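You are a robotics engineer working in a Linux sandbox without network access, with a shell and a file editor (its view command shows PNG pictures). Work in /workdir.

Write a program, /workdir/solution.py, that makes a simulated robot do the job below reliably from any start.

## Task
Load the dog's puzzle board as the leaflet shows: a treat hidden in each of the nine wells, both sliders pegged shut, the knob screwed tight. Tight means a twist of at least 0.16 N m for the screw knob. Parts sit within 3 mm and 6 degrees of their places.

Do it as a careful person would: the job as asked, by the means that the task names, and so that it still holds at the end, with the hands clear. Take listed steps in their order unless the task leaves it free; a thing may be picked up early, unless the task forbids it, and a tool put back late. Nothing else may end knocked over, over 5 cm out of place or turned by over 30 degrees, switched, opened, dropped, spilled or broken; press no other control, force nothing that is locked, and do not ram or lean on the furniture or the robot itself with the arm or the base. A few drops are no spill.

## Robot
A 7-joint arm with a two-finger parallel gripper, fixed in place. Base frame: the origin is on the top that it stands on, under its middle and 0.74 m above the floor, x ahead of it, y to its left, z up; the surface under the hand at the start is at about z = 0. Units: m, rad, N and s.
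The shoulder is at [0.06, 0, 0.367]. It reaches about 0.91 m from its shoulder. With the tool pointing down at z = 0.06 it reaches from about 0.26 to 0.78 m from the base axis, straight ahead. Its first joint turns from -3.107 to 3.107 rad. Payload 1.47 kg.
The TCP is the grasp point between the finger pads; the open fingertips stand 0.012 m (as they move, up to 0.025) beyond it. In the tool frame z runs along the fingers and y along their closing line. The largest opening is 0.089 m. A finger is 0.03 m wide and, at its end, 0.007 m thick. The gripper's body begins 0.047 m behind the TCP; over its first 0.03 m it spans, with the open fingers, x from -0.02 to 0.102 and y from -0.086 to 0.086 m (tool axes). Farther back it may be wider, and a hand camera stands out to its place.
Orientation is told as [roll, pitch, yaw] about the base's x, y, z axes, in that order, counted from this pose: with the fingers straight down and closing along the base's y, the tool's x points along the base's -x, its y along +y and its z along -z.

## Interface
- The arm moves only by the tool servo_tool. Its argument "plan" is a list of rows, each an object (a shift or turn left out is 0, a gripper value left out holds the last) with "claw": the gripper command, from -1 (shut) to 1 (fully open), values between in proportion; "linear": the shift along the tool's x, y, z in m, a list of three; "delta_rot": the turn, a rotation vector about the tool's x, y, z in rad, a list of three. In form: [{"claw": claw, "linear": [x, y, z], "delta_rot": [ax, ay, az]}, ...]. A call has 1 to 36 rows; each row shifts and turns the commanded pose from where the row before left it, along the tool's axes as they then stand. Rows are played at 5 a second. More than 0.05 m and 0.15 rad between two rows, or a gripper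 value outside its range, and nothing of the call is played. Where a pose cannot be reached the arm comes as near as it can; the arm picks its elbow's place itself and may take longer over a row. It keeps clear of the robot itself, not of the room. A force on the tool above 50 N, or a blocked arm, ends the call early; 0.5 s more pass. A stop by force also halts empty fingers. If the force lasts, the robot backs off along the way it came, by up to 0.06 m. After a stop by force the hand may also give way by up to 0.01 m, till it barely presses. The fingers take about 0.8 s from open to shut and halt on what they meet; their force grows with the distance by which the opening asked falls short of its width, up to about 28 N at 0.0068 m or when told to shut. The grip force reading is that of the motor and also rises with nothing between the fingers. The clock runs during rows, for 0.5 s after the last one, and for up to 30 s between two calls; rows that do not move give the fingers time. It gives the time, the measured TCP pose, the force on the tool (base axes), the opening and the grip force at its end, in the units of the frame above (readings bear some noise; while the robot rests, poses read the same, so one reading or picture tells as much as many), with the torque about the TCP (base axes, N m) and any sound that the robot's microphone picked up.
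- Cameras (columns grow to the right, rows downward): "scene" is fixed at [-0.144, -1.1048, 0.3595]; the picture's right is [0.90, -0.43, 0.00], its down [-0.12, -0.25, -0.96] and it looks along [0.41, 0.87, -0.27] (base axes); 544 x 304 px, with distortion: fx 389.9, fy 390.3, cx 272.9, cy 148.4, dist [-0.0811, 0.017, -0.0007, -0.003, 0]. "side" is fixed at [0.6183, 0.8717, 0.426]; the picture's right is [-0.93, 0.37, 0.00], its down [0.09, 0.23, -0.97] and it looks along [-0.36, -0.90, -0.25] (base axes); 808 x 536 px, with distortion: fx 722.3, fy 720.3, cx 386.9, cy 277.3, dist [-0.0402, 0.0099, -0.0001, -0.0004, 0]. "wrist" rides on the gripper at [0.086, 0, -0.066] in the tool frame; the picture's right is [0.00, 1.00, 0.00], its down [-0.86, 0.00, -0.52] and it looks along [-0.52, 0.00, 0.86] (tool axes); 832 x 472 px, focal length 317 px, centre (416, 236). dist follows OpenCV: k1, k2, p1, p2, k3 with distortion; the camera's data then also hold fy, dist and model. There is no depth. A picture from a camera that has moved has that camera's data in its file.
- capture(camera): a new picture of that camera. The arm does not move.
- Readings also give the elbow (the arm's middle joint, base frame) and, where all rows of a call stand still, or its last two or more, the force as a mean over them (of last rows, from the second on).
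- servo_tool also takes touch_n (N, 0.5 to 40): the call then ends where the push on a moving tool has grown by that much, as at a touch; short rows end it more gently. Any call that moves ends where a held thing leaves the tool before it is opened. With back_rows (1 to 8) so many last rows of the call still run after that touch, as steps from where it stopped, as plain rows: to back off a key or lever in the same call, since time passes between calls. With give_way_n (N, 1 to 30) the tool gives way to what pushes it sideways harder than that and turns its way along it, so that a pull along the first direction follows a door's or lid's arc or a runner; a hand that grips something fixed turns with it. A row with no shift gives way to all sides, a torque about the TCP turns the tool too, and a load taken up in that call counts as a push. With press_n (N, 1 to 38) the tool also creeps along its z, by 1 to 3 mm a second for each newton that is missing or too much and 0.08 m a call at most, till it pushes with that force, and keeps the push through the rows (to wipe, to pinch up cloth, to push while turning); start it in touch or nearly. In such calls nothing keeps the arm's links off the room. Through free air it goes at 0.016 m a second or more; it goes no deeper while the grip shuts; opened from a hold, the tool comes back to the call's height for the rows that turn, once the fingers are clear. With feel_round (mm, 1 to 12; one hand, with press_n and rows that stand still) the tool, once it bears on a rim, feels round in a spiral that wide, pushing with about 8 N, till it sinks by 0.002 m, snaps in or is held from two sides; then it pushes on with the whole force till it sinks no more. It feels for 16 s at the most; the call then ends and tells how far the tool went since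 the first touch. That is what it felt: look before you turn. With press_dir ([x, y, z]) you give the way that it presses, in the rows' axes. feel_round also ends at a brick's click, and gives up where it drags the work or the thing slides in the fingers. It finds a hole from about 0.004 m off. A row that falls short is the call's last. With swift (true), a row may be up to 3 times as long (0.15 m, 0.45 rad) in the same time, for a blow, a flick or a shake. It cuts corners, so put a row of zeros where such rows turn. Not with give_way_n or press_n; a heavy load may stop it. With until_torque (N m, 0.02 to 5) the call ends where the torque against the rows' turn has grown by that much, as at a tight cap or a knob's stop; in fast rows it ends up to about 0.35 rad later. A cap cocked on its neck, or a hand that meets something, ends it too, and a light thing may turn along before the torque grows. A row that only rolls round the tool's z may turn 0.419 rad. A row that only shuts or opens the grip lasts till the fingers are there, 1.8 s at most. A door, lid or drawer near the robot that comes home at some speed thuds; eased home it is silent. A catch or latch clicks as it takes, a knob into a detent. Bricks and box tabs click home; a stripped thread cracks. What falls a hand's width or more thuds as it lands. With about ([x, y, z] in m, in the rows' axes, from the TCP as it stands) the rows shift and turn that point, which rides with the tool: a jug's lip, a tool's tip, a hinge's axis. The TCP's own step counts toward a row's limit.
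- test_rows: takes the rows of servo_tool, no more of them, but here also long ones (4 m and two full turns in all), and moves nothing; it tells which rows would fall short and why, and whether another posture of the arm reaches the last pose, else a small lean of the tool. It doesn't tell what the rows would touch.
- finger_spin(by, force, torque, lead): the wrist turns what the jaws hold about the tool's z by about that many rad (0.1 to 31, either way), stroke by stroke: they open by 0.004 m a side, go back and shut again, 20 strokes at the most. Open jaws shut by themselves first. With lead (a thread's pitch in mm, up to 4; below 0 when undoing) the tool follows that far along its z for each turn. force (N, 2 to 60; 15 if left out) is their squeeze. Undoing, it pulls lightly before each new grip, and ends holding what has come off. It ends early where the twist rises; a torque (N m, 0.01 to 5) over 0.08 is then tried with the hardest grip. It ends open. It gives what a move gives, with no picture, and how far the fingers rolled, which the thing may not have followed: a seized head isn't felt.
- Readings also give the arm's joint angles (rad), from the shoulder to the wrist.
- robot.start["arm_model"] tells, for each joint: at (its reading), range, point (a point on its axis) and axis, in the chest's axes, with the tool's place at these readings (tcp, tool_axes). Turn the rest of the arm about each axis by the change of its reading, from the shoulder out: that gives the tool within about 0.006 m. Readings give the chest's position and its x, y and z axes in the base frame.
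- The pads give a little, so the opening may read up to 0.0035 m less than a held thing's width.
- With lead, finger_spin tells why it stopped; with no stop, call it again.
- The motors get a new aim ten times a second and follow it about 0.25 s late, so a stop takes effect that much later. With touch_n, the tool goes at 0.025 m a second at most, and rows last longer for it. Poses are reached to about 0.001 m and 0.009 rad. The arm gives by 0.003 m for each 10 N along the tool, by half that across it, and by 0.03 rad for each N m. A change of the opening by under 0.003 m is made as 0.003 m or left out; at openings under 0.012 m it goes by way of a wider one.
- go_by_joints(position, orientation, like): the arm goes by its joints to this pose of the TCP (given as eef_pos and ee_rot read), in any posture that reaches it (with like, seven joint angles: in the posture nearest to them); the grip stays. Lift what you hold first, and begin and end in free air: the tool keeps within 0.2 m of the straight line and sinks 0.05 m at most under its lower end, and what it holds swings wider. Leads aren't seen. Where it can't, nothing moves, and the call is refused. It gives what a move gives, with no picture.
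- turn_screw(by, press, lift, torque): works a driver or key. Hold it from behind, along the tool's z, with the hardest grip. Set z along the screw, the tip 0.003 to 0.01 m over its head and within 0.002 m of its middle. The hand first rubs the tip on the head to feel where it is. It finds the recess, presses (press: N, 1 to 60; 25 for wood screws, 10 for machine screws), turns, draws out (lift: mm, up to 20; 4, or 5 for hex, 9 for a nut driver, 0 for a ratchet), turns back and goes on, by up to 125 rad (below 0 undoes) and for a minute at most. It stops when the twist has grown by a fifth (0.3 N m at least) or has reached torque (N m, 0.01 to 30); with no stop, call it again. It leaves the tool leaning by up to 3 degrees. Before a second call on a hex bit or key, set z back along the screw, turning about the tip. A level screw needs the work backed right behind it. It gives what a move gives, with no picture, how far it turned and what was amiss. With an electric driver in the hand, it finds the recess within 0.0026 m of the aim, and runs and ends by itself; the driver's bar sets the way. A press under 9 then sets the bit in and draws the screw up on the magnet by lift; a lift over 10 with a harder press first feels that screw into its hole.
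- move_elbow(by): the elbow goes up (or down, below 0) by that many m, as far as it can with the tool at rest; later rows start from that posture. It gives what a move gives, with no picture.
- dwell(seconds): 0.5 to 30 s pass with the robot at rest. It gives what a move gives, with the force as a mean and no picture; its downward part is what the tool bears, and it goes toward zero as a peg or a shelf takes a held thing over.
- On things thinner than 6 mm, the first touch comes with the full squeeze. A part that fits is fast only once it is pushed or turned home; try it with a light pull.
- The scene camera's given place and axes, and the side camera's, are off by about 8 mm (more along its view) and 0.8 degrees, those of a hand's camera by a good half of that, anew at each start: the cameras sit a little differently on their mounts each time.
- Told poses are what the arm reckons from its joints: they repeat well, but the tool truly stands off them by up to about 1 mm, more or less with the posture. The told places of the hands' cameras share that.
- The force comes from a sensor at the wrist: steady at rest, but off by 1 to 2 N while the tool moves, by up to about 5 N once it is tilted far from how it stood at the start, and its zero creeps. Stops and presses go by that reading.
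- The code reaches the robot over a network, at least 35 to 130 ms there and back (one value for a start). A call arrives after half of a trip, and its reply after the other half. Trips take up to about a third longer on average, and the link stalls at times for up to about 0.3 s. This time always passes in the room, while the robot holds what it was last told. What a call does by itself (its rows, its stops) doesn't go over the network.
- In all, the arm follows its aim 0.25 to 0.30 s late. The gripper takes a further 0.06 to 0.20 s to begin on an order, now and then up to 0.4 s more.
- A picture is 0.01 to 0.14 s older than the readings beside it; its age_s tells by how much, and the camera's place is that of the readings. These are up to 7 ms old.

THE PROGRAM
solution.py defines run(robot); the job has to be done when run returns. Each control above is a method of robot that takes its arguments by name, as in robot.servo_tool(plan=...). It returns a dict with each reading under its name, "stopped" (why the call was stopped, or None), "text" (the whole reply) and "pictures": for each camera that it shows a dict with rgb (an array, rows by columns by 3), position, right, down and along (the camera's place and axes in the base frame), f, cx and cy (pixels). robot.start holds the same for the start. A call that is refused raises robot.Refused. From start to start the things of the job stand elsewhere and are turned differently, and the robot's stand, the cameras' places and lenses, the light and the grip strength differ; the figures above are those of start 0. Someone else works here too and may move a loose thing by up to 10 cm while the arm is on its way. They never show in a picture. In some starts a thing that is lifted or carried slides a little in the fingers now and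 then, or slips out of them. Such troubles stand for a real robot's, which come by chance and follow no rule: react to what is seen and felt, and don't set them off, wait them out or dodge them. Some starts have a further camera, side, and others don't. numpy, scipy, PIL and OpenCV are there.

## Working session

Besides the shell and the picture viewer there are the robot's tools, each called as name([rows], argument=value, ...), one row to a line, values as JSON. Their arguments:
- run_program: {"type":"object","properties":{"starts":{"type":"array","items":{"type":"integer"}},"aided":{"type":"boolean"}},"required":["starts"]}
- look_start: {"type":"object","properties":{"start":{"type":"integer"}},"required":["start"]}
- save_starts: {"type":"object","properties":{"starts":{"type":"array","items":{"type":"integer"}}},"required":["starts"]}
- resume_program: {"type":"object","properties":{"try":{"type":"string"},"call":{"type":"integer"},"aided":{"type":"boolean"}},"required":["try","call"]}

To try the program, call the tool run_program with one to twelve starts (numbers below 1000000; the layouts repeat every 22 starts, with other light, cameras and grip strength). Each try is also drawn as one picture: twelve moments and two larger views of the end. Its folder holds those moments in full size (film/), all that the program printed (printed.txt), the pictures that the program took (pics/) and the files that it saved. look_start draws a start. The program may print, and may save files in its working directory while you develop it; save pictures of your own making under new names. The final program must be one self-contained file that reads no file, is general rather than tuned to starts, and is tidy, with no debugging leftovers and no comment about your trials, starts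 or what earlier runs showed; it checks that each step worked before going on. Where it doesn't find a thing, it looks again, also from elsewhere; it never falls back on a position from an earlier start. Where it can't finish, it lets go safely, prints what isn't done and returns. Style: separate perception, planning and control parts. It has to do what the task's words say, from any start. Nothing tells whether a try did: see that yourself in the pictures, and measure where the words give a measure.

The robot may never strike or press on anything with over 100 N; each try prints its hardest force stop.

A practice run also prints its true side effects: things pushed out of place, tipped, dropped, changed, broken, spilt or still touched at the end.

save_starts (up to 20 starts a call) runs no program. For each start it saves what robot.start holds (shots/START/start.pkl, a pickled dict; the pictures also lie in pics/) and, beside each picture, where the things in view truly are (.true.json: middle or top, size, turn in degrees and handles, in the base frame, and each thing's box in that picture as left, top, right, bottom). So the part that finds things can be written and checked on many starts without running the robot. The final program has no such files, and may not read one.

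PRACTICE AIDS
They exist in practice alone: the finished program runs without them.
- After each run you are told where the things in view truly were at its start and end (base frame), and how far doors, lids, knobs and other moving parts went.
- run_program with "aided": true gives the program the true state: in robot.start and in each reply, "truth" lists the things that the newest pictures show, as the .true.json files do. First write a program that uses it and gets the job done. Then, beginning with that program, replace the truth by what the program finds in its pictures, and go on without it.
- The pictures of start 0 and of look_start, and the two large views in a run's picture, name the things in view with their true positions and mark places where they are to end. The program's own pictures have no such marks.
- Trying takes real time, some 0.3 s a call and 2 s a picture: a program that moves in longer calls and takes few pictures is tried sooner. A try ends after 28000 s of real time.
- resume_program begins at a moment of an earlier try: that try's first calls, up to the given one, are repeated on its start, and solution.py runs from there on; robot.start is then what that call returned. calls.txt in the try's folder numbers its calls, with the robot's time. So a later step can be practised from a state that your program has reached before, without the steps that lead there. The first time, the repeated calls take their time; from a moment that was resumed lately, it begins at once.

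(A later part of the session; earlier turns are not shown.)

```bash
cd /workdir; ls; ls runs; wc -l src/*; cat dev.py; cat tools/build.sh tools/devtail.py
```

```text
dev.py
pics
runs
shots
solution.py
src
start0
tools
003_start14
004_start20
005_start1
006_start20
007_start7
007_start8
008_start12
008_start17
008_start20
008_start21
008_start3
008_start5
008_start7
008_start9
009_start5
010_start12
010_start5
  128 src/a_math.py
  168 src/b_models.py
  156 src/c_view.py
  206 src/d_board.py
  143 src/e_parts.py
   75 src/f_scene.py
  241 src/g_plan.py
   81 src/h_control.py
  254 src/i_job.py
 1452 total
SEATS=[s for s in SEATS if s.kind is not TREAT]
#!/bin/bash
cd /workdir
if [ "$1" = final ]; then cat src/*.py | grep -v '#DBG$' > solution.py; else cat src/*.py tools/devtail.py > solution.py; fi
python3 -c "import ast;ast.parse(open('solution.py').read())" && wc -l solution.py


# ---- development only ----
import pickle as _pickle, time as _time, traceback as _tb
np.set_printoptions(suppress=True, linewidth=200, precision=3)
_run = run
_LOG = []
_look = Arm.look
def _logged_look(self):
    v = _look(self)
    _LOG.append(dict(told=v.told, fix=self.mount_fix, opening=self.opening, focal=v.focal, jpg=cv2.imencode('.png', v.rgb)[1], clock=self.reply['clock'], call=self.robot.n, truth=self.robot.truth,
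                     board=getattr(_JOB[0].scene, 'board', None) if _JOB else None))
    return v
Arm.look = _logged_look
_JOB = []
_init = Job.__init__
def _logged_init(self, robot):
    _init(self, robot); _JOB.append(self)
Job.__init__ = _logged_init
class _Spy:
    def __init__(s, r):
        s.r = r; s.start = r.start; s.Refused = r.Refused; s.n = 0; s.f = open('trace.txt', 'w'); s.truth = None
    def __getattr__(s, name):
        def call(**k):
            s.n += 1
            try: r = getattr(s.r, name)(**k)
            except s.r.Refused as e:
                s.f.write(f'{s.n} {name} REFUSED {e}\n'); s.f.flush(); raise
            s.truth = r.get('truth')
            a = {x: (len(y) if x == 'plan' else y) for x, y in k.items()}
            if 'plan' in k and 'claw' in k['plan'][0]: a['claw'] = round(k['plan'][0]['claw'], 2)
            t = ' | '.join(l for l in r['text'].split('\n') if not l.startswith(('chest', 'elbow', 'joints allow')))
            s.f.write(f"{s.n} {name} {a} -> {'pic %d' % len(_LOG) if name == 'capture' else t}\n"); s.f.flush()
            return r
        return call
import os as _os
if _os.path.exists('/workdir/dev.py'): exec(open('/workdir/dev.py').read())
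def run(robot):
    import builtins
    spy = _Spy(robot); t0 = _time.time(); c0 = _time.process_time()
    lf = open('log.txt', 'w')
    def p(*a):
        line = f'[{spy.n} p{len(_LOG) - 1}] ' + ' '.join(map(str, a))
        lf.write(line + '\n'); lf.flush(); spy.f.write('### ' + line + '\n')
        if str(a[0]).startswith(('SETBACK', 'Not done', 'Done', 'Stopped')): builtins.print(line[:160])
    globals()['print'] = p
    try: _run(spy)
    except Exception: builtins.print(_tb.format_exc())
    finally:
        _pickle.dump(_LOG, open('views.pkl', 'wb'))
        builtins.print('real', round(_time.time() - t0), 'cpu', round(_time.process_time() - c0))
```

```bash
cd /workdir; cat src/a_math.py src/b_models.py src/c_view.py
```

```text
"""Loads the dog's treat puzzle in the order that its leaflet shows.

Parts of this file: geometry, models, perception, planning, control, the job.
Poses are 4 x 4 matrices in the base frame; units are m, rad and N.
"""
import itertools
from dataclasses import dataclass, field

import cv2
import numpy as np
from scipy.ndimage import map_coordinates
from scipy.spatial.transform import Rotation


class Setback(Exception):
    """A step went wrong in a way that another attempt may mend."""


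# =============================================================================
# Geometry
# =============================================================================

UP = np.array([0.0, 0.0, 1.0])


def shift(x=0.0, y=0.0, z=0.0):
    pose = np.eye(4)
    pose[:3, 3] = x, y, z
    return pose


def turn(x=0.0, y=0.0, z=0.0):
    pose = np.eye(4)
    pose[:3, :3] = cv2.Rodrigues(np.array([x, y, z], float))[0]
    return pose


def flat_pose(x, y, z, yaw):
    return shift(x, y, z) @ turn(z=yaw)


def motion(x):
    """A pose from three shifts and a rotation vector."""
    return shift(*x[:3]) @ turn(*x[3:])


def inverse(pose):
    out = np.eye(4)
    out[:3, :3] = pose[:3, :3].T
    out[:3, 3] = -pose[:3, :3].T @ pose[:3, 3]
    return out


def apply(pose, points):
    return np.asarray(points) @ pose[:3, :3].T + pose[:3, 3]


def rotvec(pose):
    return Rotation.from_matrix(pose[:3, :3]).as_rotvec()


def yaw_of(pose):
    return float(np.arctan2(pose[1, 0], pose[0, 0]))


def levelled(pose, z=0.0):
    return flat_pose(pose[0, 3], pose[1, 3], z, yaw_of(pose))


def tilt_of(pose):
    """The angle between the pose's z axis and straight up."""
    return float(np.arccos(np.clip(pose[2, 2], -1, 1)))


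def wrap(angle, period=2 * np.pi):
    return (angle + period / 2) % period - period / 2


def norm(vector):
    return float(np.linalg.norm(vector))


def unit(vectors):
    return vectors / (np.linalg.norm(vectors, axis=-1, keepdims=True) + 1e-9)


def gap(a, b):
    """The level distance between two poses."""
    return norm(a[:2, 3] - b[:2, 3])


def ring(radius, z, count=36):
    angles = np.arange(count) * 2 * np.pi / count
    return np.c_[radius * np.cos(angles), radius * np.sin(angles), np.full(count, z)]


def lathe(*profile):
    """The corners of a convex turned body, from (radius, z) pairs."""
    return np.vstack([ring(radius, z) for radius, z in profile])


def cuboid(xs, ys, zs):
    return np.array(list(itertools.product(xs, ys, zs)), float)


def bevelled_box(half_x, half_y, height, bevel):
    """The corners of a box that stands on z = 0 and has its edges broken."""
    cuts = bevel * (1 - np.eye(3))
    return np.vstack([cuboid((cx - half_x, half_x - cx), (cy - half_y, half_y - cy), (cz, height - cz))
                      for cx, cy, cz in cuts])


def box_distance(points, low, high):
    """Signed distance from points to a box with its edges along the axes."""
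    out = np.maximum(np.asarray(low) - points, points - np.asarray(high))
    return np.linalg.norm(np.maximum(out, 0), axis=-1) + np.minimum(out.max(axis=-1), 0)


def robust_fit(residuals, start, scale, spread, rounds=4):
    """Gauss-Newton with Cauchy weights; spread is each unknown's prior deviation from zero."""
    x, spread = np.array(start, float), np.asarray(spread, float)
    for _ in range(rounds):
        r = residuals(x)
        jac = np.stack([(residuals(x + 1e-5 * e) - r) / 1e-5 for e in np.eye(len(x))], axis=1)
        weight = 1 / (1 + (r / scale) ** 2)
        normal = jac.T @ (jac * weight[:, None]) + np.diag(spread ** -2)
        x -= np.linalg.solve(normal, jac.T @ (weight * r) + x / spread ** 2)
    return x


# =============================================================================
# Models: the robot's hand, the board and the parts
# =============================================================================

WORK_AREA = ((-0.35, 1.0), (-0.95, 0.95))
CAMERA_MOUNT = shift(0.0863, 0, -0.0665) @ turn(y=-0.5433) @ turn(z=np.pi / 2)
FULL_OPENING = 0.0889


def tip_reach(opening):
    """How far the fingertips stand beyond the TCP: the fingers swing on 55 mm links."""
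    return float(np.sqrt(0.055 ** 2 - (0.0355 - (FULL_OPENING - opening) / 2) ** 2) - 0.030)


def finger_hulls(opening):
    """The fingers as the camera sees them, as convex bodies in the tool frame."""
    inner, tip, hulls = opening / 2, tip_reach(opening), []
    for s in (-1, 1):
        def slab(half_x, near, far, front, back):
            return cuboid((-half_x, half_x), (s * (inner + near), s * (inner + far)), (tip - front, tip - back))

        hulls += [slab(0.015, 0, 0.007, 0.0005, 0.045), slab(0.015, 0.005, 0.0105, 0.014, 0.055),
                  np.vstack([slab(0.02, 0.004, 0.018, 0.034, 0.065),
                             cuboid((-0.015, 0.015), (s * 0.02, s * (inner + 0.046)), (tip - 0.075,))])]
    return hulls


BOARD_HALF = (0.160, 0.105)
BOARD_TOP = 0.037
MIDDLE_WELLS = ((-0.036, -0.004), (0.036, -0.004))
CUP_SEATS = ((-0.064, 0.066), (0.0, 0.066), (0.064, 0.066))
POCKETS = ((-0.045, -0.068), (0.045, -0.068))
CHANNELS = (-0.126, 0.126)
CHANNEL_ENDS = (-0.0569, 0.0529)
CHANNEL_FLOOR, POCKET_FLOOR, CUP_FLOOR = 0.027, 0.029, 0.026
RAIL_TOP = 0.0398
POST = (0.0, -0.004)
POST_TOP = 0.062

LEAFLET_HALF_WIDTH, LEAFLET_LENGTH, LEAFLET_LEAN = 0.210, 0.302, 0.52


@dataclass
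class Prism:
    """An obstacle: a box along its pose's z axis, its upright edges rounded by corner."""
    pose: np.ndarray
    half_x: float
    half_y: float
    bottom: float
    top: float
    corner: float = 0.0

    def distance(self, points):
        local = (points - self.pose[:3, 3]) @ self.pose[:3, :3]
        dx = np.abs(local[..., 0]) - self.half_x + self.corner
        dy = np.abs(local[..., 1]) - self.half_y + self.corner
        side = np.hypot(np.maximum(dx, 0), np.maximum(dy, 0)) + np.minimum(np.maximum(dx, dy), 0) - self.corner
        dz = np.maximum(self.bottom - local[..., 2], local[..., 2] - self.top)
        return np.hypot(np.maximum(side, 0), np.maximum(dz, 0)) + np.minimum(np.maximum(side, dz), 0)

    def at(self, pose):
        return Prism(pose @ self.pose, self.half_x, self.half_y, self.bottom, self.top, self.corner)

    def corners(self):
        if self.corner:
            return apply(self.pose, lathe((self.half_x, self.bottom), (self.half_x, self.top)))
        return apply(self.pose, cuboid((-self.half_x, self.half_x), (-self.half_y, self.half_y), (self.bottom, self.top)))


def cylinder(radius, bottom, top, x=0.0, y=0.0):
    return Prism(shift(x, y), radius, radius, bottom, top, radius)


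SHOULDER = np.array([0.06, 0.0, 0.367])
TABLE = Prism(np.eye(4), 3.0, 3.0, -1.0, 0.0)
ROBOT_PLATE = Prism(shift(-0.02, 0.045), 0.155, 0.176, 0.066, 0.099)
ROBOT_FOOT = cylinder(0.12, 0.0, 0.07)
ROBOT_COLUMN = cylinder(0.065, 0.10, 0.30, *SHOULDER[:2])
BOARD_BODY = [Prism(np.eye(4), *BOARD_HALF, 0.0, BOARD_TOP), cylinder(0.004, BOARD_TOP, POST_TOP, *POST)] + [
    Prism(shift(x + side * 0.022, 0.032), 0.006, 0.026, BOARD_TOP, RAIL_TOP) for x in CHANNELS for side in (-1, 1)]
LEAFLET_BODY = Prism(turn(x=-LEAFLET_LEAN) @ shift(y=0.04), LEAFLET_HALF_WIDTH + 0.008, 0.046, -0.01, LEAFLET_LENGTH + 0.008)


@dataclass(eq=False)
class Kind:
    """A sort of part. Its frame has the origin under its middle as it stands upright."""
    name: str
    hulls: list
    bodies: list
    period: float  # the turn about z after which it looks the same; 0 for a round part
    widths: tuple  # what the jaws close on: one value if that is round, else along y and along x
    tips: float  # the height of the fingertips in a grip
    lowest_tip: float  # no corner of a leaning finger may go lower
    bore: float = 0.0

    @property
    def corners(self):
        return np.vstack(self.hulls)

    @property
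    def height(self):
        return self.corners[:, 2].max()

    def at(self, pose):
        return [apply(pose, hull) for hull in self.hulls]


def upright_box(half_x, half_y, height):
    return Prism(np.eye(4), half_x, half_y, 0.0, height)


TREAT = Kind("treat", [bevelled_box(0.008, 0.008, 0.016, 0.0017)], [upright_box(0.008, 0.008, 0.016)],
             np.pi / 2, (0.016, 0.016), 0.0085, 0.002)
SLIDER = Kind("slider", [bevelled_box(0.0205, 0.0205, 0.0085, 0.0009), lathe((0.008, 0.0085), (0.008, 0.030), (0.007, 0.031))],
              [upright_box(0.0205, 0.0205, 0.0085), cylinder(0.008, 0.0, 0.031)], np.pi / 2, (0.016,), 0.016, 0.0155)
PEG = Kind("peg", [lathe((0.0068, 0.0), (0.0079, 0.0011), (0.0079, 0.049), (0.007, 0.050))],
           [cylinder(0.0079, 0.0, 0.050)], 0.0, (0.0158,), 0.036, 0.035)
BAR = Kind("bar", [bevelled_box(0.055, 0.018, 0.012, 0.0012)], [upright_box(0.055, 0.018, 0.012)],
           np.pi, (0.036, None), 0.004, 0.0025, bore=0.0047)
KNOB = Kind("knob", [lathe((0.0147, 0.0055), (0.0147, 0.0153)), lathe((0.008, 0.0), (0.008, 0.0055))],
            [cylinder(0.0147, 0.0, 0.0153)], 0.0, (0.0294,), 0.0055, 0.003)
BLOCK = Kind("block", [bevelled_box(0.0305, 0.0175, 0.026, 0.0012)], [upright_box(0.0305, 0.0175, 0.026)],
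             np.pi, (0.035, 0.061), 0.012, 0.0105)
CUP = Kind("cup", [lathe((0.020, 0.0), (0.0219, 0.0019), (0.0219, 0.024), (0.019, 0.028)),
                   lathe((0.008, 0.028), (0.008, 0.048))],
           [cylinder(0.0219, 0.0, 0.028), cylinder(0.008, 0.0, 0.048)], 0.0, (0.016,), 0.032, 0.030)
KINDS = (CUP, BLOCK, BAR, SLIDER, PEG, KNOB, TREAT)
TRAY_FLOOR = 0.004


@dataclass(eq=False)
class Thing:
    kind: Kind
    pose: np.ndarray
    seen_in: object = None


@dataclass(eq=False)
class Seat:
    """A part's place, in the board's frame. It goes in at the height rim and comes to rest at floor."""
    name: str
    kind: Kind
    x: float
    y: float
    rim: float
    floor: float
    keyed: bool = False  # the part has to be turned as the board is
    slide: float = 0.0  # how far along y from its place the part goes in

    def home(self):
        return shift(self.x, self.y, self.floor)

    def entry(self, z):
        return shift(self.x, self.y + self.slide, z)


SEATS = (
    [Seat("treat under a slider", TREAT, x, 0.030, CHANNEL_FLOOR, 0.008) for x in CHANNELS]
    + [Seat("treat under the bar", TREAT, x, y, BOARD_TOP, 0.018) for x, y in MIDDLE_WELLS]
    + [Seat("treat under a block", TREAT, x, y, POCKET_FLOOR, 0.010) for x, y in POCKETS]
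    + [Seat("treat under a cup", TREAT, x, y, CUP_FLOOR, 0.021) for x, y in CUP_SEATS]
    + [Seat("slider", SLIDER, x, 0.0305, BOARD_TOP, CHANNEL_FLOOR, True, -0.056) for x in CHANNELS]
    + [Seat("peg", PEG, x, -0.003, CHANNEL_FLOOR, 0.007) for x in CHANNELS]
    + [Seat("bar", BAR, *POST, POST_TOP, BOARD_TOP, True), Seat("knob", KNOB, *POST, POST_TOP, 0.049)]
    + [Seat("block", BLOCK, x, y, BOARD_TOP, POCKET_FLOOR, True) for x, y in POCKETS]
    + [Seat("cup", CUP, x, y, BOARD_TOP, CUP_FLOOR) for x, y in CUP_SEATS])


# =============================================================================
# Perception: pictures
# =============================================================================

class View:
    """A picture of the hand's camera, with the poses of the camera and the tool."""

    def __init__(self, picture, opening, mount_fix=None):
        self.rgb = np.ascontiguousarray(picture["rgb"])
        self.told = np.eye(4)
        axes = np.c_[picture["right"], picture["down"], picture["along"]]
        self.told[:3, :3] = Rotation.from_matrix(axes).as_matrix()
        self.told[:3, 3] = picture["position"]
        self.focal = np.array([picture["f"], picture.get("fy", picture["f"])], float)
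        self.centre = np.array([picture["cx"], picture["cy"]], float) - 0.5
        self.shape = self.rgb.shape[:2]
        self.smooth = cv2.GaussianBlur(self.rgb.astype(np.float32), (0, 0), 0.7)
        self.hue, self.sat, self.val = cv2.split(cv2.cvtColor(self.smooth, cv2.COLOR_RGB2HSV))
        self.opening = opening
        self.tool = self.told @ inverse(CAMERA_MOUNT)
        self.correct(mount_fix)

    def correct(self, mount_fix):
        """Takes the camera's true mount into account, if that is known."""
        self.calibrated = mount_fix is not None
        self.pose = self.told @ mount_fix if self.calibrated else self.told
        self.fingers = self.silhouette([apply(self.tool, hull) for hull in finger_hulls(self.opening)],
                                       3 if self.calibrated else 14)
        self.masks = {}

    @property
    def eye(self):
        return self.pose[:3, 3]

    def project(self, points, pose=None):
        """Pixels of points; those behind the camera land far outside the picture."""
        pose = self.pose if pose is None else pose
        local = (points - pose[:3, 3]) @ pose[:3, :3]
        flat = local[..., :2] / np.maximum(local[..., 2:], 2e-3)
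        return flat * self.focal + self.centre

    def on_plane(self, pixels, z):
        """Where the rays through pixels of the hand's camera meet a level plane."""
        flat = (np.asarray(pixels, float) - self.centre) / self.focal
        rays = np.concatenate([flat, np.ones_like(flat[..., :1])], -1) @ self.pose[:3, :3].T
        return self.eye + rays * ((z - self.eye[2]) / np.minimum(rays[..., 2:], -0.02))

    def inside(self, pixels, margin=1):
        return ((pixels >= margin) & (pixels <= np.array(self.shape[::-1]) - 1 - margin)).all(-1)

    def lookup(self, image, pixels):
        index = np.clip(np.rint(pixels), 0, np.array(self.shape[::-1]) - 1).astype(int)
        return image[index[..., 1], index[..., 0]]

    def silhouette(self, hulls, grow=0):
        """The pixels that these convex bodies cover."""
        mask = np.zeros(self.shape, np.uint8)
        for corners in hulls:
            if ((corners - self.eye) @ self.pose[:3, 2]).max() > 0.01:
                fill_hull(mask, self.project(corners))
        return grown(mask, grow)

    def stencil(self, hulls):
        """A silhouette cut to its own box, with the pixel of that box's first corner."""
        pixels = [np.clip(self.project(corners), -300, 1200) for corners in hulls]
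        low, high = np.floor(np.vstack(pixels).min(0)).astype(int), np.ceil(np.vstack(pixels).max(0)).astype(int)
        mask = np.zeros((high - low + 1)[::-1], np.uint8)
        for corners in pixels:
            fill_hull(mask, corners - low)
        return mask, low

    def tinted(self, hues, saturations, least_value=35):
        hue = wrap(self.hue - 100, 360) + 100
        return ((hue > hues[0]) & (hue < hues[1]) & (self.sat > saturations[0]) & (self.sat <= saturations[1])
                & (self.val > least_value))

    def outline(self, hulls, step=2.5):
        """Points on the outline of a union of convex bodies, with their outward normals in the picture."""
        polygons, found = [], []
        for corners in hulls:
            pixels = self.project(corners)
            order = cv2.convexHull(pixels.astype(np.float32), returnPoints=False)[:, 0]
            polygons.append((corners[order], pixels[order]))
        for corners, pixels in polygons:
            sides = np.roll(pixels, -1, 0) - pixels
            lengths = np.linalg.norm(sides, axis=1) + 1e-9
            ends = np.cumsum(lengths)
            along = np.arange(step / 2, ends[-1], max(step, ends[-1] / 400))
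            side = np.searchsorted(ends, along)
            share = 1 - (ends[side] - along) / lengths[side]
            points = corners[side] + (np.roll(corners, -1, 0) - corners)[side] * share[:, None]
            normals = np.c_[sides[:, 1], -sides[:, 0]][side] / lengths[side, None]
            keep = np.ones(len(points), bool)
            for _, other in polygons:
                if other is not pixels:
                    keep &= polygon_distance(self.project(points), other) > 2
            found.append((points[keep], normals[keep]))
        return np.vstack([f[0] for f in found]), np.vstack([f[1] for f in found])

    def profiles(self, image, pixels, normals, offsets):
        at = pixels[:, None] + normals[:, None] * offsets[None, :, None]
        return map_coordinates(image, [at[..., 1], at[..., 0]], order=1, mode="nearest")


def fill_hull(mask, pixels):
    corners = np.rint(np.clip(pixels, -2e4, 2e4) * 16).astype(np.int32)
    cv2.fillConvexPoly(mask, cv2.convexHull(corners), 1, shift=4)


def grown(mask, by):
    """A mask widened by so many pixels, or narrowed where that is below zero."""
    change = cv2.dilate if by >= 0 else cv2.erode
    return change(mask.astype(np.uint8), np.ones((2 * abs(by) + 1,) * 2, np.uint8)) > 0


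def crop(image, low, size):
    """The box of an image that begins at the pixel low, with zeros beyond the image's border."""
    move = np.array([[1.0, 0.0, -low[0]], [0.0, 1.0, -low[1]]])
    return cv2.warpAffine(image, move, (int(size[0]), int(size[1])), flags=cv2.INTER_NEAREST)


def polygon_distance(pixels, polygon):
    """About how far pixels lie outside a convex polygon (below zero: inside)."""
    sides = np.roll(polygon, -1, 0) - polygon
    normals = np.c_[sides[:, 1], -sides[:, 0]] / (np.linalg.norm(sides, axis=1)[:, None] + 1e-9)
    return (pixels @ normals.T - (polygon * normals).sum(1)).max(1)


def peak(strength, offsets, allowed=None):
    """For each row, the offset of its highest local maximum and the strength there."""
    left, mid, right = strength[:, :-2], strength[:, 1:-1], strength[:, 2:]
    height = np.where((mid >= left) & (mid > right), mid, 0)
    if allowed is not None:
        height = height * allowed[:, 1:-1]
    rows, best = np.arange(len(mid)), height.argmax(1)
    a, b, c = left[rows, best], mid[rows, best], right[rows, best]
    fraction = np.clip(0.5 * (a - c) / np.minimum(a - 2 * b + c, -1e-6), -0.5, 0.5)
    return offsets[best + 1] + fraction * (offsets[1] - offsets[0]), height[rows, best]


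@dataclass
class Edges:
    """Model points, the edges found for them in a view, and how many were looked for."""
    view: View
    points: np.ndarray
    pixels: np.ndarray
    normals: np.ndarray
    sought: int

    def residuals(self, pose, camera=None):
        return ((self.view.project(apply(pose, self.points), camera) - self.pixels) * self.normals).sum(1)

    def support(self, pose, within=1.0):
        return int((np.abs(self.residuals(pose)) < within).sum())
```

```bash
cd /workdir; cat src/d_board.py src/e_parts.py src/f_scene.py
```

```text
# =============================================================================
# Perception: the board, the camera's mount and the leaflet
# =============================================================================

def board_rims():
    """Points on the board's rims, and for each the level direction from wood into air."""
    points, away = [], []

    def line(a, b, direction):
        count = int(norm(np.subtract(b, a)) / 0.004)
        points.append(np.linspace((*a, BOARD_TOP), (*b, BOARD_TOP), count + 2)[1:-1])
        away.append(np.tile((*direction, 0.0), (count, 1)))

    def rectangle(x, y, half_x, half_y, sign):
        for s in (-1, 1):
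            line((x - half_x, y + s * half_y), (x + half_x, y + s * half_y), (0, sign * s))
            line((x + s * half_x, y - half_y), (x + s * half_x, y + half_y), (sign * s, 0))

    def circle(x, y, radius):
        points.append(ring(radius, BOARD_TOP) + (x, y, 0))
        away.append(-ring(1, 0))

    rectangle(0, 0, *BOARD_HALF, 1)
    for x, y in MIDDLE_WELLS:
        circle(x, y, 0.0143)
    for x, y in CUP_SEATS:
        circle(x, y, 0.0223)
    for x, y in POCKETS:
        rectangle(x, y, 0.0309, 0.0179, -1)
    for x in CHANNELS:
        line((x - 0.021, CHANNEL_ENDS[0]), (x + 0.021, CHANNEL_ENDS[0]), (0, 1))
        for s in (-1, 1):
            line((x + s * 0.0209, CHANNEL_ENDS[0]), (x + s * 0.0209, 0.0), (-s, 0))
    return np.vstack(points), np.vstack(away)


RIM_POINTS, RIM_AWAY = board_rims()


def board_edges(view, board, reach, hidden=None):
    """Looks for the step from bright wood to something darker near each rim point."""
    world = apply(board, RIM_POINTS)
    pixels = view.project(world)
    tangents = view.project(apply(board, RIM_POINTS + 1e-4 * np.cross(UP, RIM_AWAY))) - pixels
    normals = np.c_[tangents[:, 1], -tangents[:, 0]] / (np.linalg.norm(tangents, axis=1)[:, None] + 1e-12)
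    airward = view.project(apply(board, RIM_POINTS + 1e-4 * RIM_AWAY)) - pixels
    normals *= np.sign((normals * airward).sum(1))[:, None]
    blocked = view.fingers if hidden is None else view.fingers | hidden
    seen = view.inside(pixels, reach + 2) & ~view.lookup(blocked, pixels)
    pixels, normals = pixels[seen], normals[seen]
    offsets = np.arange(-reach - 1.5, reach + 1.6, 0.5)
    red = view.profiles(view.smooth[..., 0], pixels, normals, offsets)
    offset, strength = peak(red[:, :-4] - red[:, 4:], offsets[2:-2])
    good = strength > 9
    return Edges(view, RIM_POINTS[seen][good], (pixels + normals * offset[:, None])[good], normals[good],
                 int(seen.sum()))


def fit_board(view, board, hidden=None, reaches=(8, 4, 2)):
    """The board's pose as one view has it, and the share of its visible rims that agree.

    Height and tilt are fitted too, since they take up the error of the camera's own pose.
    """
    height, tilt = (0.001, 0.003) if view.calibrated else (0.012, 0.02)
    total = np.zeros(6)
    for reach in reaches:
        edges = board_edges(view, board @ motion(total), reach, hidden)
        if len(edges.points) < 40:
            return board, 0.0
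        total = robust_fit(lambda x: edges.residuals(board @ motion(x)) / max(1, reach / 2), total, 0.5,
                           (0.02, 0.02, height, tilt, tilt, 0.2))
    board = board @ motion(total)
    return board, edges.support(board, 1.2) / max(edges.sought, 100)


def calibrate(sightings):
    """The correction to the camera's told mount that brings all (view, board pose) pairs to one place.

    Also gives that place and how far each sighting stays off it.
    """
    corners = cuboid((-0.12, 0.12), (-0.08, 0.08), (BOARD_TOP,))
    first = levelled(sightings[-1][1])

    def errors(x):
        place = apply(first @ flat_pose(x[6], x[7], 0, x[8]), corners)
        return np.array([apply(view.told @ motion(x[:6]) @ inverse(view.pose) @ board, corners) - place
                         for view, board in sightings])

    x = robust_fit(lambda x: errors(x).ravel() / 0.001, np.zeros(9), 3.0, (0.006,) * 3 + (0.01,) * 3 + (0.05, 0.05, 0.2), 8)
    return motion(x[:6]), first @ flat_pose(x[6], x[7], 0, x[8]), np.linalg.norm(errors(x), axis=-1).mean(1)


def top_view(view, image, z, cell):
    """An image laid onto a level plane as a map, zero where the camera doesn't see it."""
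    xs, ys = np.arange(*WORK_AREA[0], cell), np.arange(*WORK_AREA[1], cell)
    grid = np.stack([*np.meshgrid(xs, ys), np.full((len(ys), len(xs)), z)], -1)
    pixels = view.project(grid)
    seen = view.inside(pixels) & ~view.lookup(view.fingers, pixels)
    return (view.lookup(image, pixels) * seen).astype(np.float32), grid


def is_table(view):
    return view.tinted((190, 235), (0.13, 1))


def is_wood(view):
    return view.tinted((18, 56), (0.22, 0.7), 50)


def guess_boards(view, cell=0.005):
    """Poses where a wooden rectangle of the board's size lies on the blue table, the likeliest first."""
    wood, grid = top_view(view, is_wood(view), BOARD_TOP, cell)
    table, _ = top_view(view, is_table(view), BOARD_TOP, cell)
    known, _ = top_view(view, np.ones(view.shape), BOARD_TOP, cell)
    span = np.arange(-46, 47) * cell
    patch = np.stack([*np.meshgrid(span, span), np.zeros((len(span), len(span)))], -1)
    guesses = []
    for yaw in np.arange(0, np.pi, np.pi / 45):
        outside = (np.abs(apply(turn(z=-yaw), patch))[..., :2] - BOARD_HALF).max(-1)
        core, border = (outside < 0).astype(np.float32), ((outside > 0) & (outside < 0.03)).astype(np.float32)
        score = (cv2.filter2D(1.5 * wood - 0.5 * known - table, -1, core / core.sum(), borderType=cv2.BORDER_CONSTANT)
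                 + cv2.filter2D(table - 1.5 * wood, -1, border / border.sum(), borderType=cv2.BORDER_CONSTANT))
        best = np.unravel_index(score.argmax(), score.shape)
        guesses.append((float(score[best]), flat_pose(*grid[best][:2], 0, yaw)))
    guesses.sort(key=lambda g: -g[0])
    return [pose for score, pose in guesses[:3] if score > 0.45]


def find_board(view, expected=None, hide=lambda board: None):
    """The board's pose from a view of the hand's camera, or None. hide(board) masks what covers it."""
    if expected is not None:
        for reaches in ((6, 3, 2), (20, 12, 6, 3, 2)):
            board, agreement = fit_board(view, expected, hide(expected), reaches)
            if agreement > 0.72:
                return board
    guesses = [pose @ turn(z=flip) for pose in guess_boards(view) for flip in (0, np.pi)]
    fits = [fit_board(view, pose, hide(pose), (14, 10, 6, 3, 2)) for pose in guesses]
    board, agreement = max(fits, key=lambda fit: fit[1], default=(None, 0))
    if agreement > 0.72 and agreement > fit_board(view, board @ turn(z=np.pi), hide(board), (2,))[1] + 0.1:
        return board
    return None


def is_paper(view):
    pale = (view.sat < 0.24) & ~is_table(view) & (view.val > 0.45 * np.percentile(view.val, 97))
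    return cv2.morphologyEx(pale.astype(np.uint8), cv2.MORPH_CLOSE, np.ones((15, 15), np.uint8)) > 0


def find_leaflet(views, board):
    """The pose of the middle of the leaflet's foot, or None. Its face leans back toward its y."""
    across, along = (a.ravel() for a in np.meshgrid(np.linspace(-0.95, 0.95, 9), np.linspace(0.04, 0.96, 6)))
    edge = np.linspace(0.05, 0.95, 9)
    around = np.vstack([np.c_[2 * edge - 1, 0 * edge + z] for z in (-0.04, 1.04)]
                       + [np.c_[0 * edge + x, edge] for x in (-1.05, 1.05)])
    flat = np.vstack([np.c_[across, along], around]) * (LEAFLET_HALF_WIDTH, LEAFLET_LENGTH)
    points = apply(turn(x=-LEAFLET_LEAN), np.c_[flat[:, 0], 0 * flat[:, 0], flat[:, 1]])
    on_face = np.arange(len(points)) < len(across)
    papers = [is_paper(view) for view in views]

    def scores(trials):
        poses = np.array([board @ flat_pose(x, y, 0, yaw) for x, y, yaw in trials])
        world = points @ poses[:, :3, :3].transpose(0, 2, 1) + poses[:, None, :3, 3]
        total = np.zeros(len(poses))
        for view, paper in zip(views, papers):
            pixels = view.project(world)
            seen, white = view.inside(pixels) & ~view.lookup(view.fingers, pixels), view.lookup(paper, pixels)
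            total += (seen * np.where(on_face, np.where(white, 1, -1), np.where(white, -1, 0))).sum(1)
        return total

    best, value = np.array([0.0, 0.24, 0.0]), 0
    for span, counts in (((0.36, 0.18, 0.8), (19, 13, 13)), ((0.05, 0.04, 0.16), (9, 9, 9)), ((0.015, 0.012, 0.04), (7, 7, 7))):
        trials = best + np.array(list(itertools.product(*(np.linspace(-s, s, n) for s, n in zip(span, counts)))))
        total = scores(trials)
        best, value = trials[total >= total.max()].mean(0), total.max()
    return board @ flat_pose(best[0], best[1], 0, best[2]) if value > 0.4 * len(across) else None


def find_table(views, cell=0.01):
    """The outline of the table as far as it was seen, and those points of it that lie on a true edge."""
    maps = [(top_view(v, is_table(v), 0, cell), top_view(v, np.ones(v.shape), 0, cell)[0]) for v in views]
    grid = maps[0][0][1]
    blue, seen = sum(m[0][0] for m in maps) > 0, sum(m[1] for m in maps) > 0
    solid = cv2.morphologyEx(blue.astype(np.uint8), cv2.MORPH_OPEN, np.ones((5, 5), np.uint8))
    count, labels, stats, _ = cv2.connectedComponentsWithStats(solid)
    if count < 2:
        raise Setback("no table in sight")
    areas = stats[1:, cv2.CC_STAT_AREA]
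    table = np.isin(labels, 1 + np.flatnonzero(areas > 0.25 * areas.max()))
    outline = cv2.convexHull(grid[table][:, :2].astype(np.float32))[:, 0].astype(float)
    surrounded = cv2.erode(seen.astype(np.uint8), np.ones((7, 7), np.uint8)) > 0
    border = grid[table & surrounded][:, :2]
    return outline, border[polygon_distance(border, outline) > -cell]


def find_wall(outline, border, board):
    """The wall along the table's edge behind the board as an obstacle, or None if that edge wasn't seen."""
    best, wall = 15, None
    for yaw in yaw_of(board) + np.linspace(-0.6, 0.6, 49):
        back = np.array([-np.sin(yaw), np.cos(yaw)])
        depth = (outline @ back).max()
        count = (border @ back > depth - 0.012).sum()
        if count > best:
            best, wall = count, Prism(flat_pose(*(back * (depth + 0.5)), 0, yaw), 3.0, 0.5, 0.0, 2.0)
    return wall


# =============================================================================
# Perception: the loose parts
# =============================================================================

def colour_of(view, kind):
    """The pixels that have this kind's colour, with the holes in their patches filled."""
    if kind not in view.masks:
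        table = view.tinted((190, 235), (0.13, 0.42))
        hue, sat, val = ([np.median(c[table]) for c in (view.hue, view.sat, view.val)] if table.sum() > 3000
                         else (211, 0.29, np.percentile(view.val, 60)))
        if kind is BLOCK:
            mask = view.tinted((205, 240), (0.3, 1)) & ((view.sat - sat) / 0.13 + (view.hue - hue) / 8 > 1.2)
        elif kind is KNOB:
            mask = (view.sat < 0.15) & (view.val < 0.85 * val) | (view.sat < 0.4) & (view.val < 0.36 * val)
            mask &= ~view.fingers
        else:
            mask = view.tinted(*{CUP: ((-14, 9), (0.48, 1)), BAR: ((16, 29.5), (0.54, 1), 70), PEG: ((41, 64), (0.36, 1), 60),
                                 SLIDER: ((95, 165), (0.2, 1)), TREAT: ((2, 26), (0.27, 0.68), 28)}[kind])
        contours, _ = cv2.findContours(grown(grown(mask, -1), 1).astype(np.uint8), cv2.RETR_EXTERNAL, cv2.CHAIN_APPROX_SIMPLE)
        view.masks[kind] = cv2.drawContours(np.zeros(view.shape, np.uint8), contours, -1, 1, cv2.FILLED) > 0
    return view.masks[kind]


def part_edges(view, kind, pose, reach, hidden):
    """Looks for the step from the part's colour to its surroundings along its outline and its bore."""
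    points, normals = view.outline(kind.at(pose))
    rim = np.zeros(len(points), bool)
    if kind.bore:
        circle = apply(pose, ring(kind.bore, kind.height if pose[2, 2] > 0 else 0.0, 48))
        along = view.project(np.roll(circle, -1, 0)) - view.project(np.roll(circle, 1, 0))
        inward = unit(np.c_[along[:, 1], -along[:, 0]])
        inward *= np.sign(((view.project(circle).mean(0) - view.project(circle)) * inward).sum(1))[:, None]
        points, normals, rim = np.vstack([points, circle]), np.vstack([normals, inward]), np.r_[rim, np.ones(48, bool)]
    pixels = view.project(points)
    seen = view.inside(pixels, reach + 2) & ~view.lookup(hidden, pixels) & ~view.lookup(hidden, pixels + 2 * normals)
    points, pixels, normals, rim = points[seen], pixels[seen], normals[seen], rim[seen]
    offsets = np.arange(-reach - 2.5, reach + 2.6, 0.5)
    colours = np.stack([view.profiles(view.smooth[..., c], pixels, normals, offsets) for c in range(3)])
    step = np.linalg.norm(colours[..., 2:-6] - colours[..., 6:-2], axis=0)
    member = view.profiles(colour_of(view, kind).astype(np.float32), pixels, normals, offsets)
    leaves = (member[:, :-8] - member[:, 8:] > 0.3) | rim[:, None]
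    offset, strength = peak(step, offsets[4:-4], np.where(leaves, 1.0, 0.3 if reach <= 2 else 0.0))
    good = strength > 10
    return Edges(view, apply(inverse(pose), points[good]), (pixels + normals * offset[:, None])[good], normals[good],
                 int(seen.sum()))


def fit_part(view, kind, pose, hidden, frame, spread, reaches):
    """A part's pose moved onto its edges, and the share of its visible outline that agrees.

    spread tells how far the part may shift along and turn about the axes of frame.
    """
    local, total = inverse(frame) @ pose, np.zeros(6)
    for reach in reaches:
        edges = part_edges(view, kind, frame @ motion(total) @ local, reach, hidden)
        if len(edges.points) < 8:
            return pose, 0.0
        noise = max(1, reach / 2) * max(1, np.sqrt(len(edges.points) / 40))
        total = robust_fit(lambda x: edges.residuals(frame @ motion(x) @ local) / noise, total,
                           max(0.6, reach / 3) / noise, spread, 3)
    pose = frame @ motion(total) @ local
    return pose, edges.support(pose, 1.3) / edges.sought


def fit_resting(view, kind, pose, hidden):
    return fit_part(view, kind, pose, hidden, shift(*pose[:3, 3]), (0.02, 0.02, 1e-6, 1e-6, 1e-6, 0.3), (6, 3, 2))


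def fit_held(view, kind, held):
    """A held part's pose in the tool's frame from where it was last, or None if it isn't seen there."""
    frame = view.tool @ shift(z=tip_reach(view.opening) - 0.006)
    pose = view.tool @ held
    firm, agreement = fit_part(view, kind, pose, view.fingers, frame, (0.001, 0.0006, 0.0004, 0.002, 0.004, 0.03), (6, 3, 2))
    if agreement < 0.5 or norm((firm - pose)[:3, 3]) > 0.0022:
        slid, better = fit_part(view, kind, pose, view.fingers, frame, (0.002, 0.0006, 0.005, 0.005, 0.1, 0.1), (20, 12, 6, 3, 2))
        print('   slid?', round(agreement, 2), round(better, 2))  #DBG
        if better > agreement - 0.05:
            firm, agreement = slid, better
    print('   held', kind.name, round(agreement, 2), view.tool[:3, :3].T @ (firm - pose)[:3, 3] * 1e3, np.degrees(rotvec(inverse(pose) @ firm)))  #DBG
    return inverse(view.tool) @ firm if agreement > 0.5 else None


def coverage(view, kind, pose, hidden):
    """How much of a part at this pose would be in sight, and how much of that has its colour."""
    stencil, low = view.stencil(kind.at(pose))
    shown = crop((~hidden).astype(np.uint8), low, stencil.shape[::-1]) & stencil
    coloured = grown(crop(colour_of(view, kind).astype(np.uint8), low, stencil.shape[::-1]), 1) & shown
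    return shown.sum() / stencil.sum(), coloured.sum() / max(shown.sum(), 1)


def resting_poses(kind):
    """The ways in which a part is looked for, each with its lowest point at z = 0."""
    yaws = np.arange(0, kind.period, np.pi / 20) if kind.period else [0.0]
    return [turn(z=yaw) for yaw in yaws]


def match_part(view, kind, evidence, pixel, floor):
    """The resting pose near a pixel whose silhouette gathers the most evidence."""
    def put(rest, pixel):
        middle = apply(rest, (0, 0, kind.height / 2))
        return shift(*(view.on_plane(pixel, floor + middle[2]) - middle)) @ rest

    def slide(rest, pixel, share):
        stencil, low = view.stencil(kind.at(put(rest, pixel)))
        size = np.array(stencil.shape[::-1])
        play = np.ceil(size * share).astype(int) + 2
        scores = cv2.matchTemplate(crop(evidence, low - play, size + 2 * play), stencil.astype(np.float32), cv2.TM_CCORR)
        pull = np.hypot(*np.meshgrid(*(np.arange(-p, p + 1) for p in play)))
        _, score, _, at = cv2.minMaxLoc(scores - 0.3 * pull)
        return score, rest, pixel + at - play

    _, rest, pixel = max((slide(rest, pixel, 0.6) for rest in resting_poses(kind)), key=lambda match: match[0])
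    return put(rest, slide(rest, pixel, 0.15)[2])


def find_parts(view, kind, hidden, floor_at):
    """Poses of the parts of a kind in a view. floor_at(pixel, kind) gives the height of what is under one."""
    others = np.any([colour_of(view, other) for other in (CUP, BLOCK, SLIDER, PEG) if other is not kind], axis=0)
    left, found = colour_of(view, kind) & ~hidden, []
    hidden = hidden | others & ~left
    evidence = np.where(left, 1.0, np.where(hidden, -0.05, -1.0)).astype(np.float32)
    count, labels, stats, _ = cv2.connectedComponentsWithStats(left.astype(np.uint8))
    for label in 1 + np.flatnonzero(stats[1:, cv2.CC_STAT_AREA] > 30):
        patch = labels == label
        for _ in range(3):
            depth = cv2.distanceTransform(patch.astype(np.uint8), cv2.DIST_L2, 3)
            pixel = np.array(cv2.minMaxLoc(depth)[3], float)
            floor = floor_at(pixel, kind)
            area = view.stencil(kind.at(shift(*view.on_plane(pixel, floor))))[0].sum()
            if not 0.25 * area < patch.sum() < 4 * area:
                break
            pose, agreement = fit_resting(view, kind, match_part(view, kind, evidence, pixel, floor), hidden)
            shown, coloured = coverage(view, kind, pose, hidden)
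            covered = view.silhouette(kind.at(pose), 2)
            if shown > 0.55 and coloured > 0.62 and agreement > 0.6 and all(gap(pose, p) > 0.014 for p in found):
                found.append(pose)
                evidence[covered] = -0.05
            patch = grown(grown(patch & ~covered, -2), 2)
            if not patch.any():
                break
    return found


# =============================================================================
# Perception: what is known about the table
# =============================================================================

class Scene:
    def __init__(self):
        self.board = self.leaflet = self.wall = self.table = None
        self.loose = []
        self.placed = []  # their poses are in the board's frame

    def obstacles(self, but=None):
        found = [TABLE, ROBOT_PLATE, ROBOT_FOOT, ROBOT_COLUMN]
        found += [] if self.board is None else [body.at(self.board) for body in BOARD_BODY]
        found += [] if self.leaflet is None else [LEAFLET_BODY.at(self.leaflet)]
        found += [] if self.wall is None else [self.wall]
        found += [body.at(self.board @ t.pose) for t in self.placed if t is not but for body in t.kind.bodies]
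        return found + [body.at(t.pose) for t in self.loose if t is not but for body in t.kind.bodies]

    def map_room(self, views):
        self.leaflet = find_leaflet(views, self.board)
        self.table, border = find_table(views)
        self.wall = find_wall(self.table, border, self.board)

    def fixtures(self, view):
        """The pixels that the robot and the leaflet cover."""
        bodies = [ROBOT_PLATE, ROBOT_FOOT, ROBOT_COLUMN]
        hulls = [body.corners() for body in bodies]
        if self.leaflet is not None:
            hulls.append(LEAFLET_BODY.at(self.leaflet).corners())
        return view.fingers | view.silhouette(hulls, 2)

    def on_board(self, points, margin=0.0):
        return (np.abs(apply(inverse(self.board), points)[..., :2]) < np.add(BOARD_HALF, margin)).all(-1)

    def covers(self, view, board):
        """The pixels that the parts on the board cover."""
        return view.silhouette([h for t in self.placed if t.kind is not TREAT for h in t.kind.at(board @ t.pose)], 4)

    def track_board(self, view, hidden):
        """The board as this view has it, or None; a shift of the board is taken over."""
        hidden = hidden | self.fixtures(view)
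        if board_edges(view, self.board, 2, hidden).sought < 90 and is_wood(view).mean() < 0.08:
            return None
        board = find_board(view, self.board, lambda pose: hidden | self.covers(view, pose))
        if board is not None:
            self.board = levelled(board)
        return board

    def notice(self, view, hidden):
        """Brings the loose things up to date: adds the new, moves the moved and forgets the vanished."""
        hidden = hidden | self.fixtures(view) | self.covers(view, self.board)
        hidden |= view.silhouette([BOARD_BODY[0].at(self.board).corners()], 1)
        table = is_table(view)

        def floor_at(pixel, kind):
            if kind is not TREAT:
                return 0.0
            around = view.project(view.on_plane(pixel, 0.01) + ring(0.022, 0.0))
            return 0.0 if view.lookup(table, around).mean() > 0.5 else TRAY_FLOOR

        for kind in KINDS:
            found = [p for p in find_parts(view, kind, hidden, floor_at)
                     if polygon_distance(p[None, :2, 3], self.table) < 0.02 and norm(p[:3, 3] - view.eye) < 0.7]
            poses = list(found)
            for thing in [t for t in self.loose if t.kind is kind]:
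                shown, coloured = coverage(view, kind, thing.pose, hidden)
                distances = [gap(pose, thing.pose) for pose in poses]
                if min(distances, default=1) < 0.016:
                    thing.pose, thing.seen_in = poses.pop(int(np.argmin(distances))), view
                elif shown > 0.7 and coloured < 0.3 or any(gap(pose, thing.pose) < 0.016 for pose in found):
                    self.loose.remove(thing)
            self.loose += [Thing(kind, pose, view) for pose in poses]
            hidden = hidden | view.silhouette([h for t in self.loose if t.kind is kind for h in kind.at(t.pose)], 2)
```

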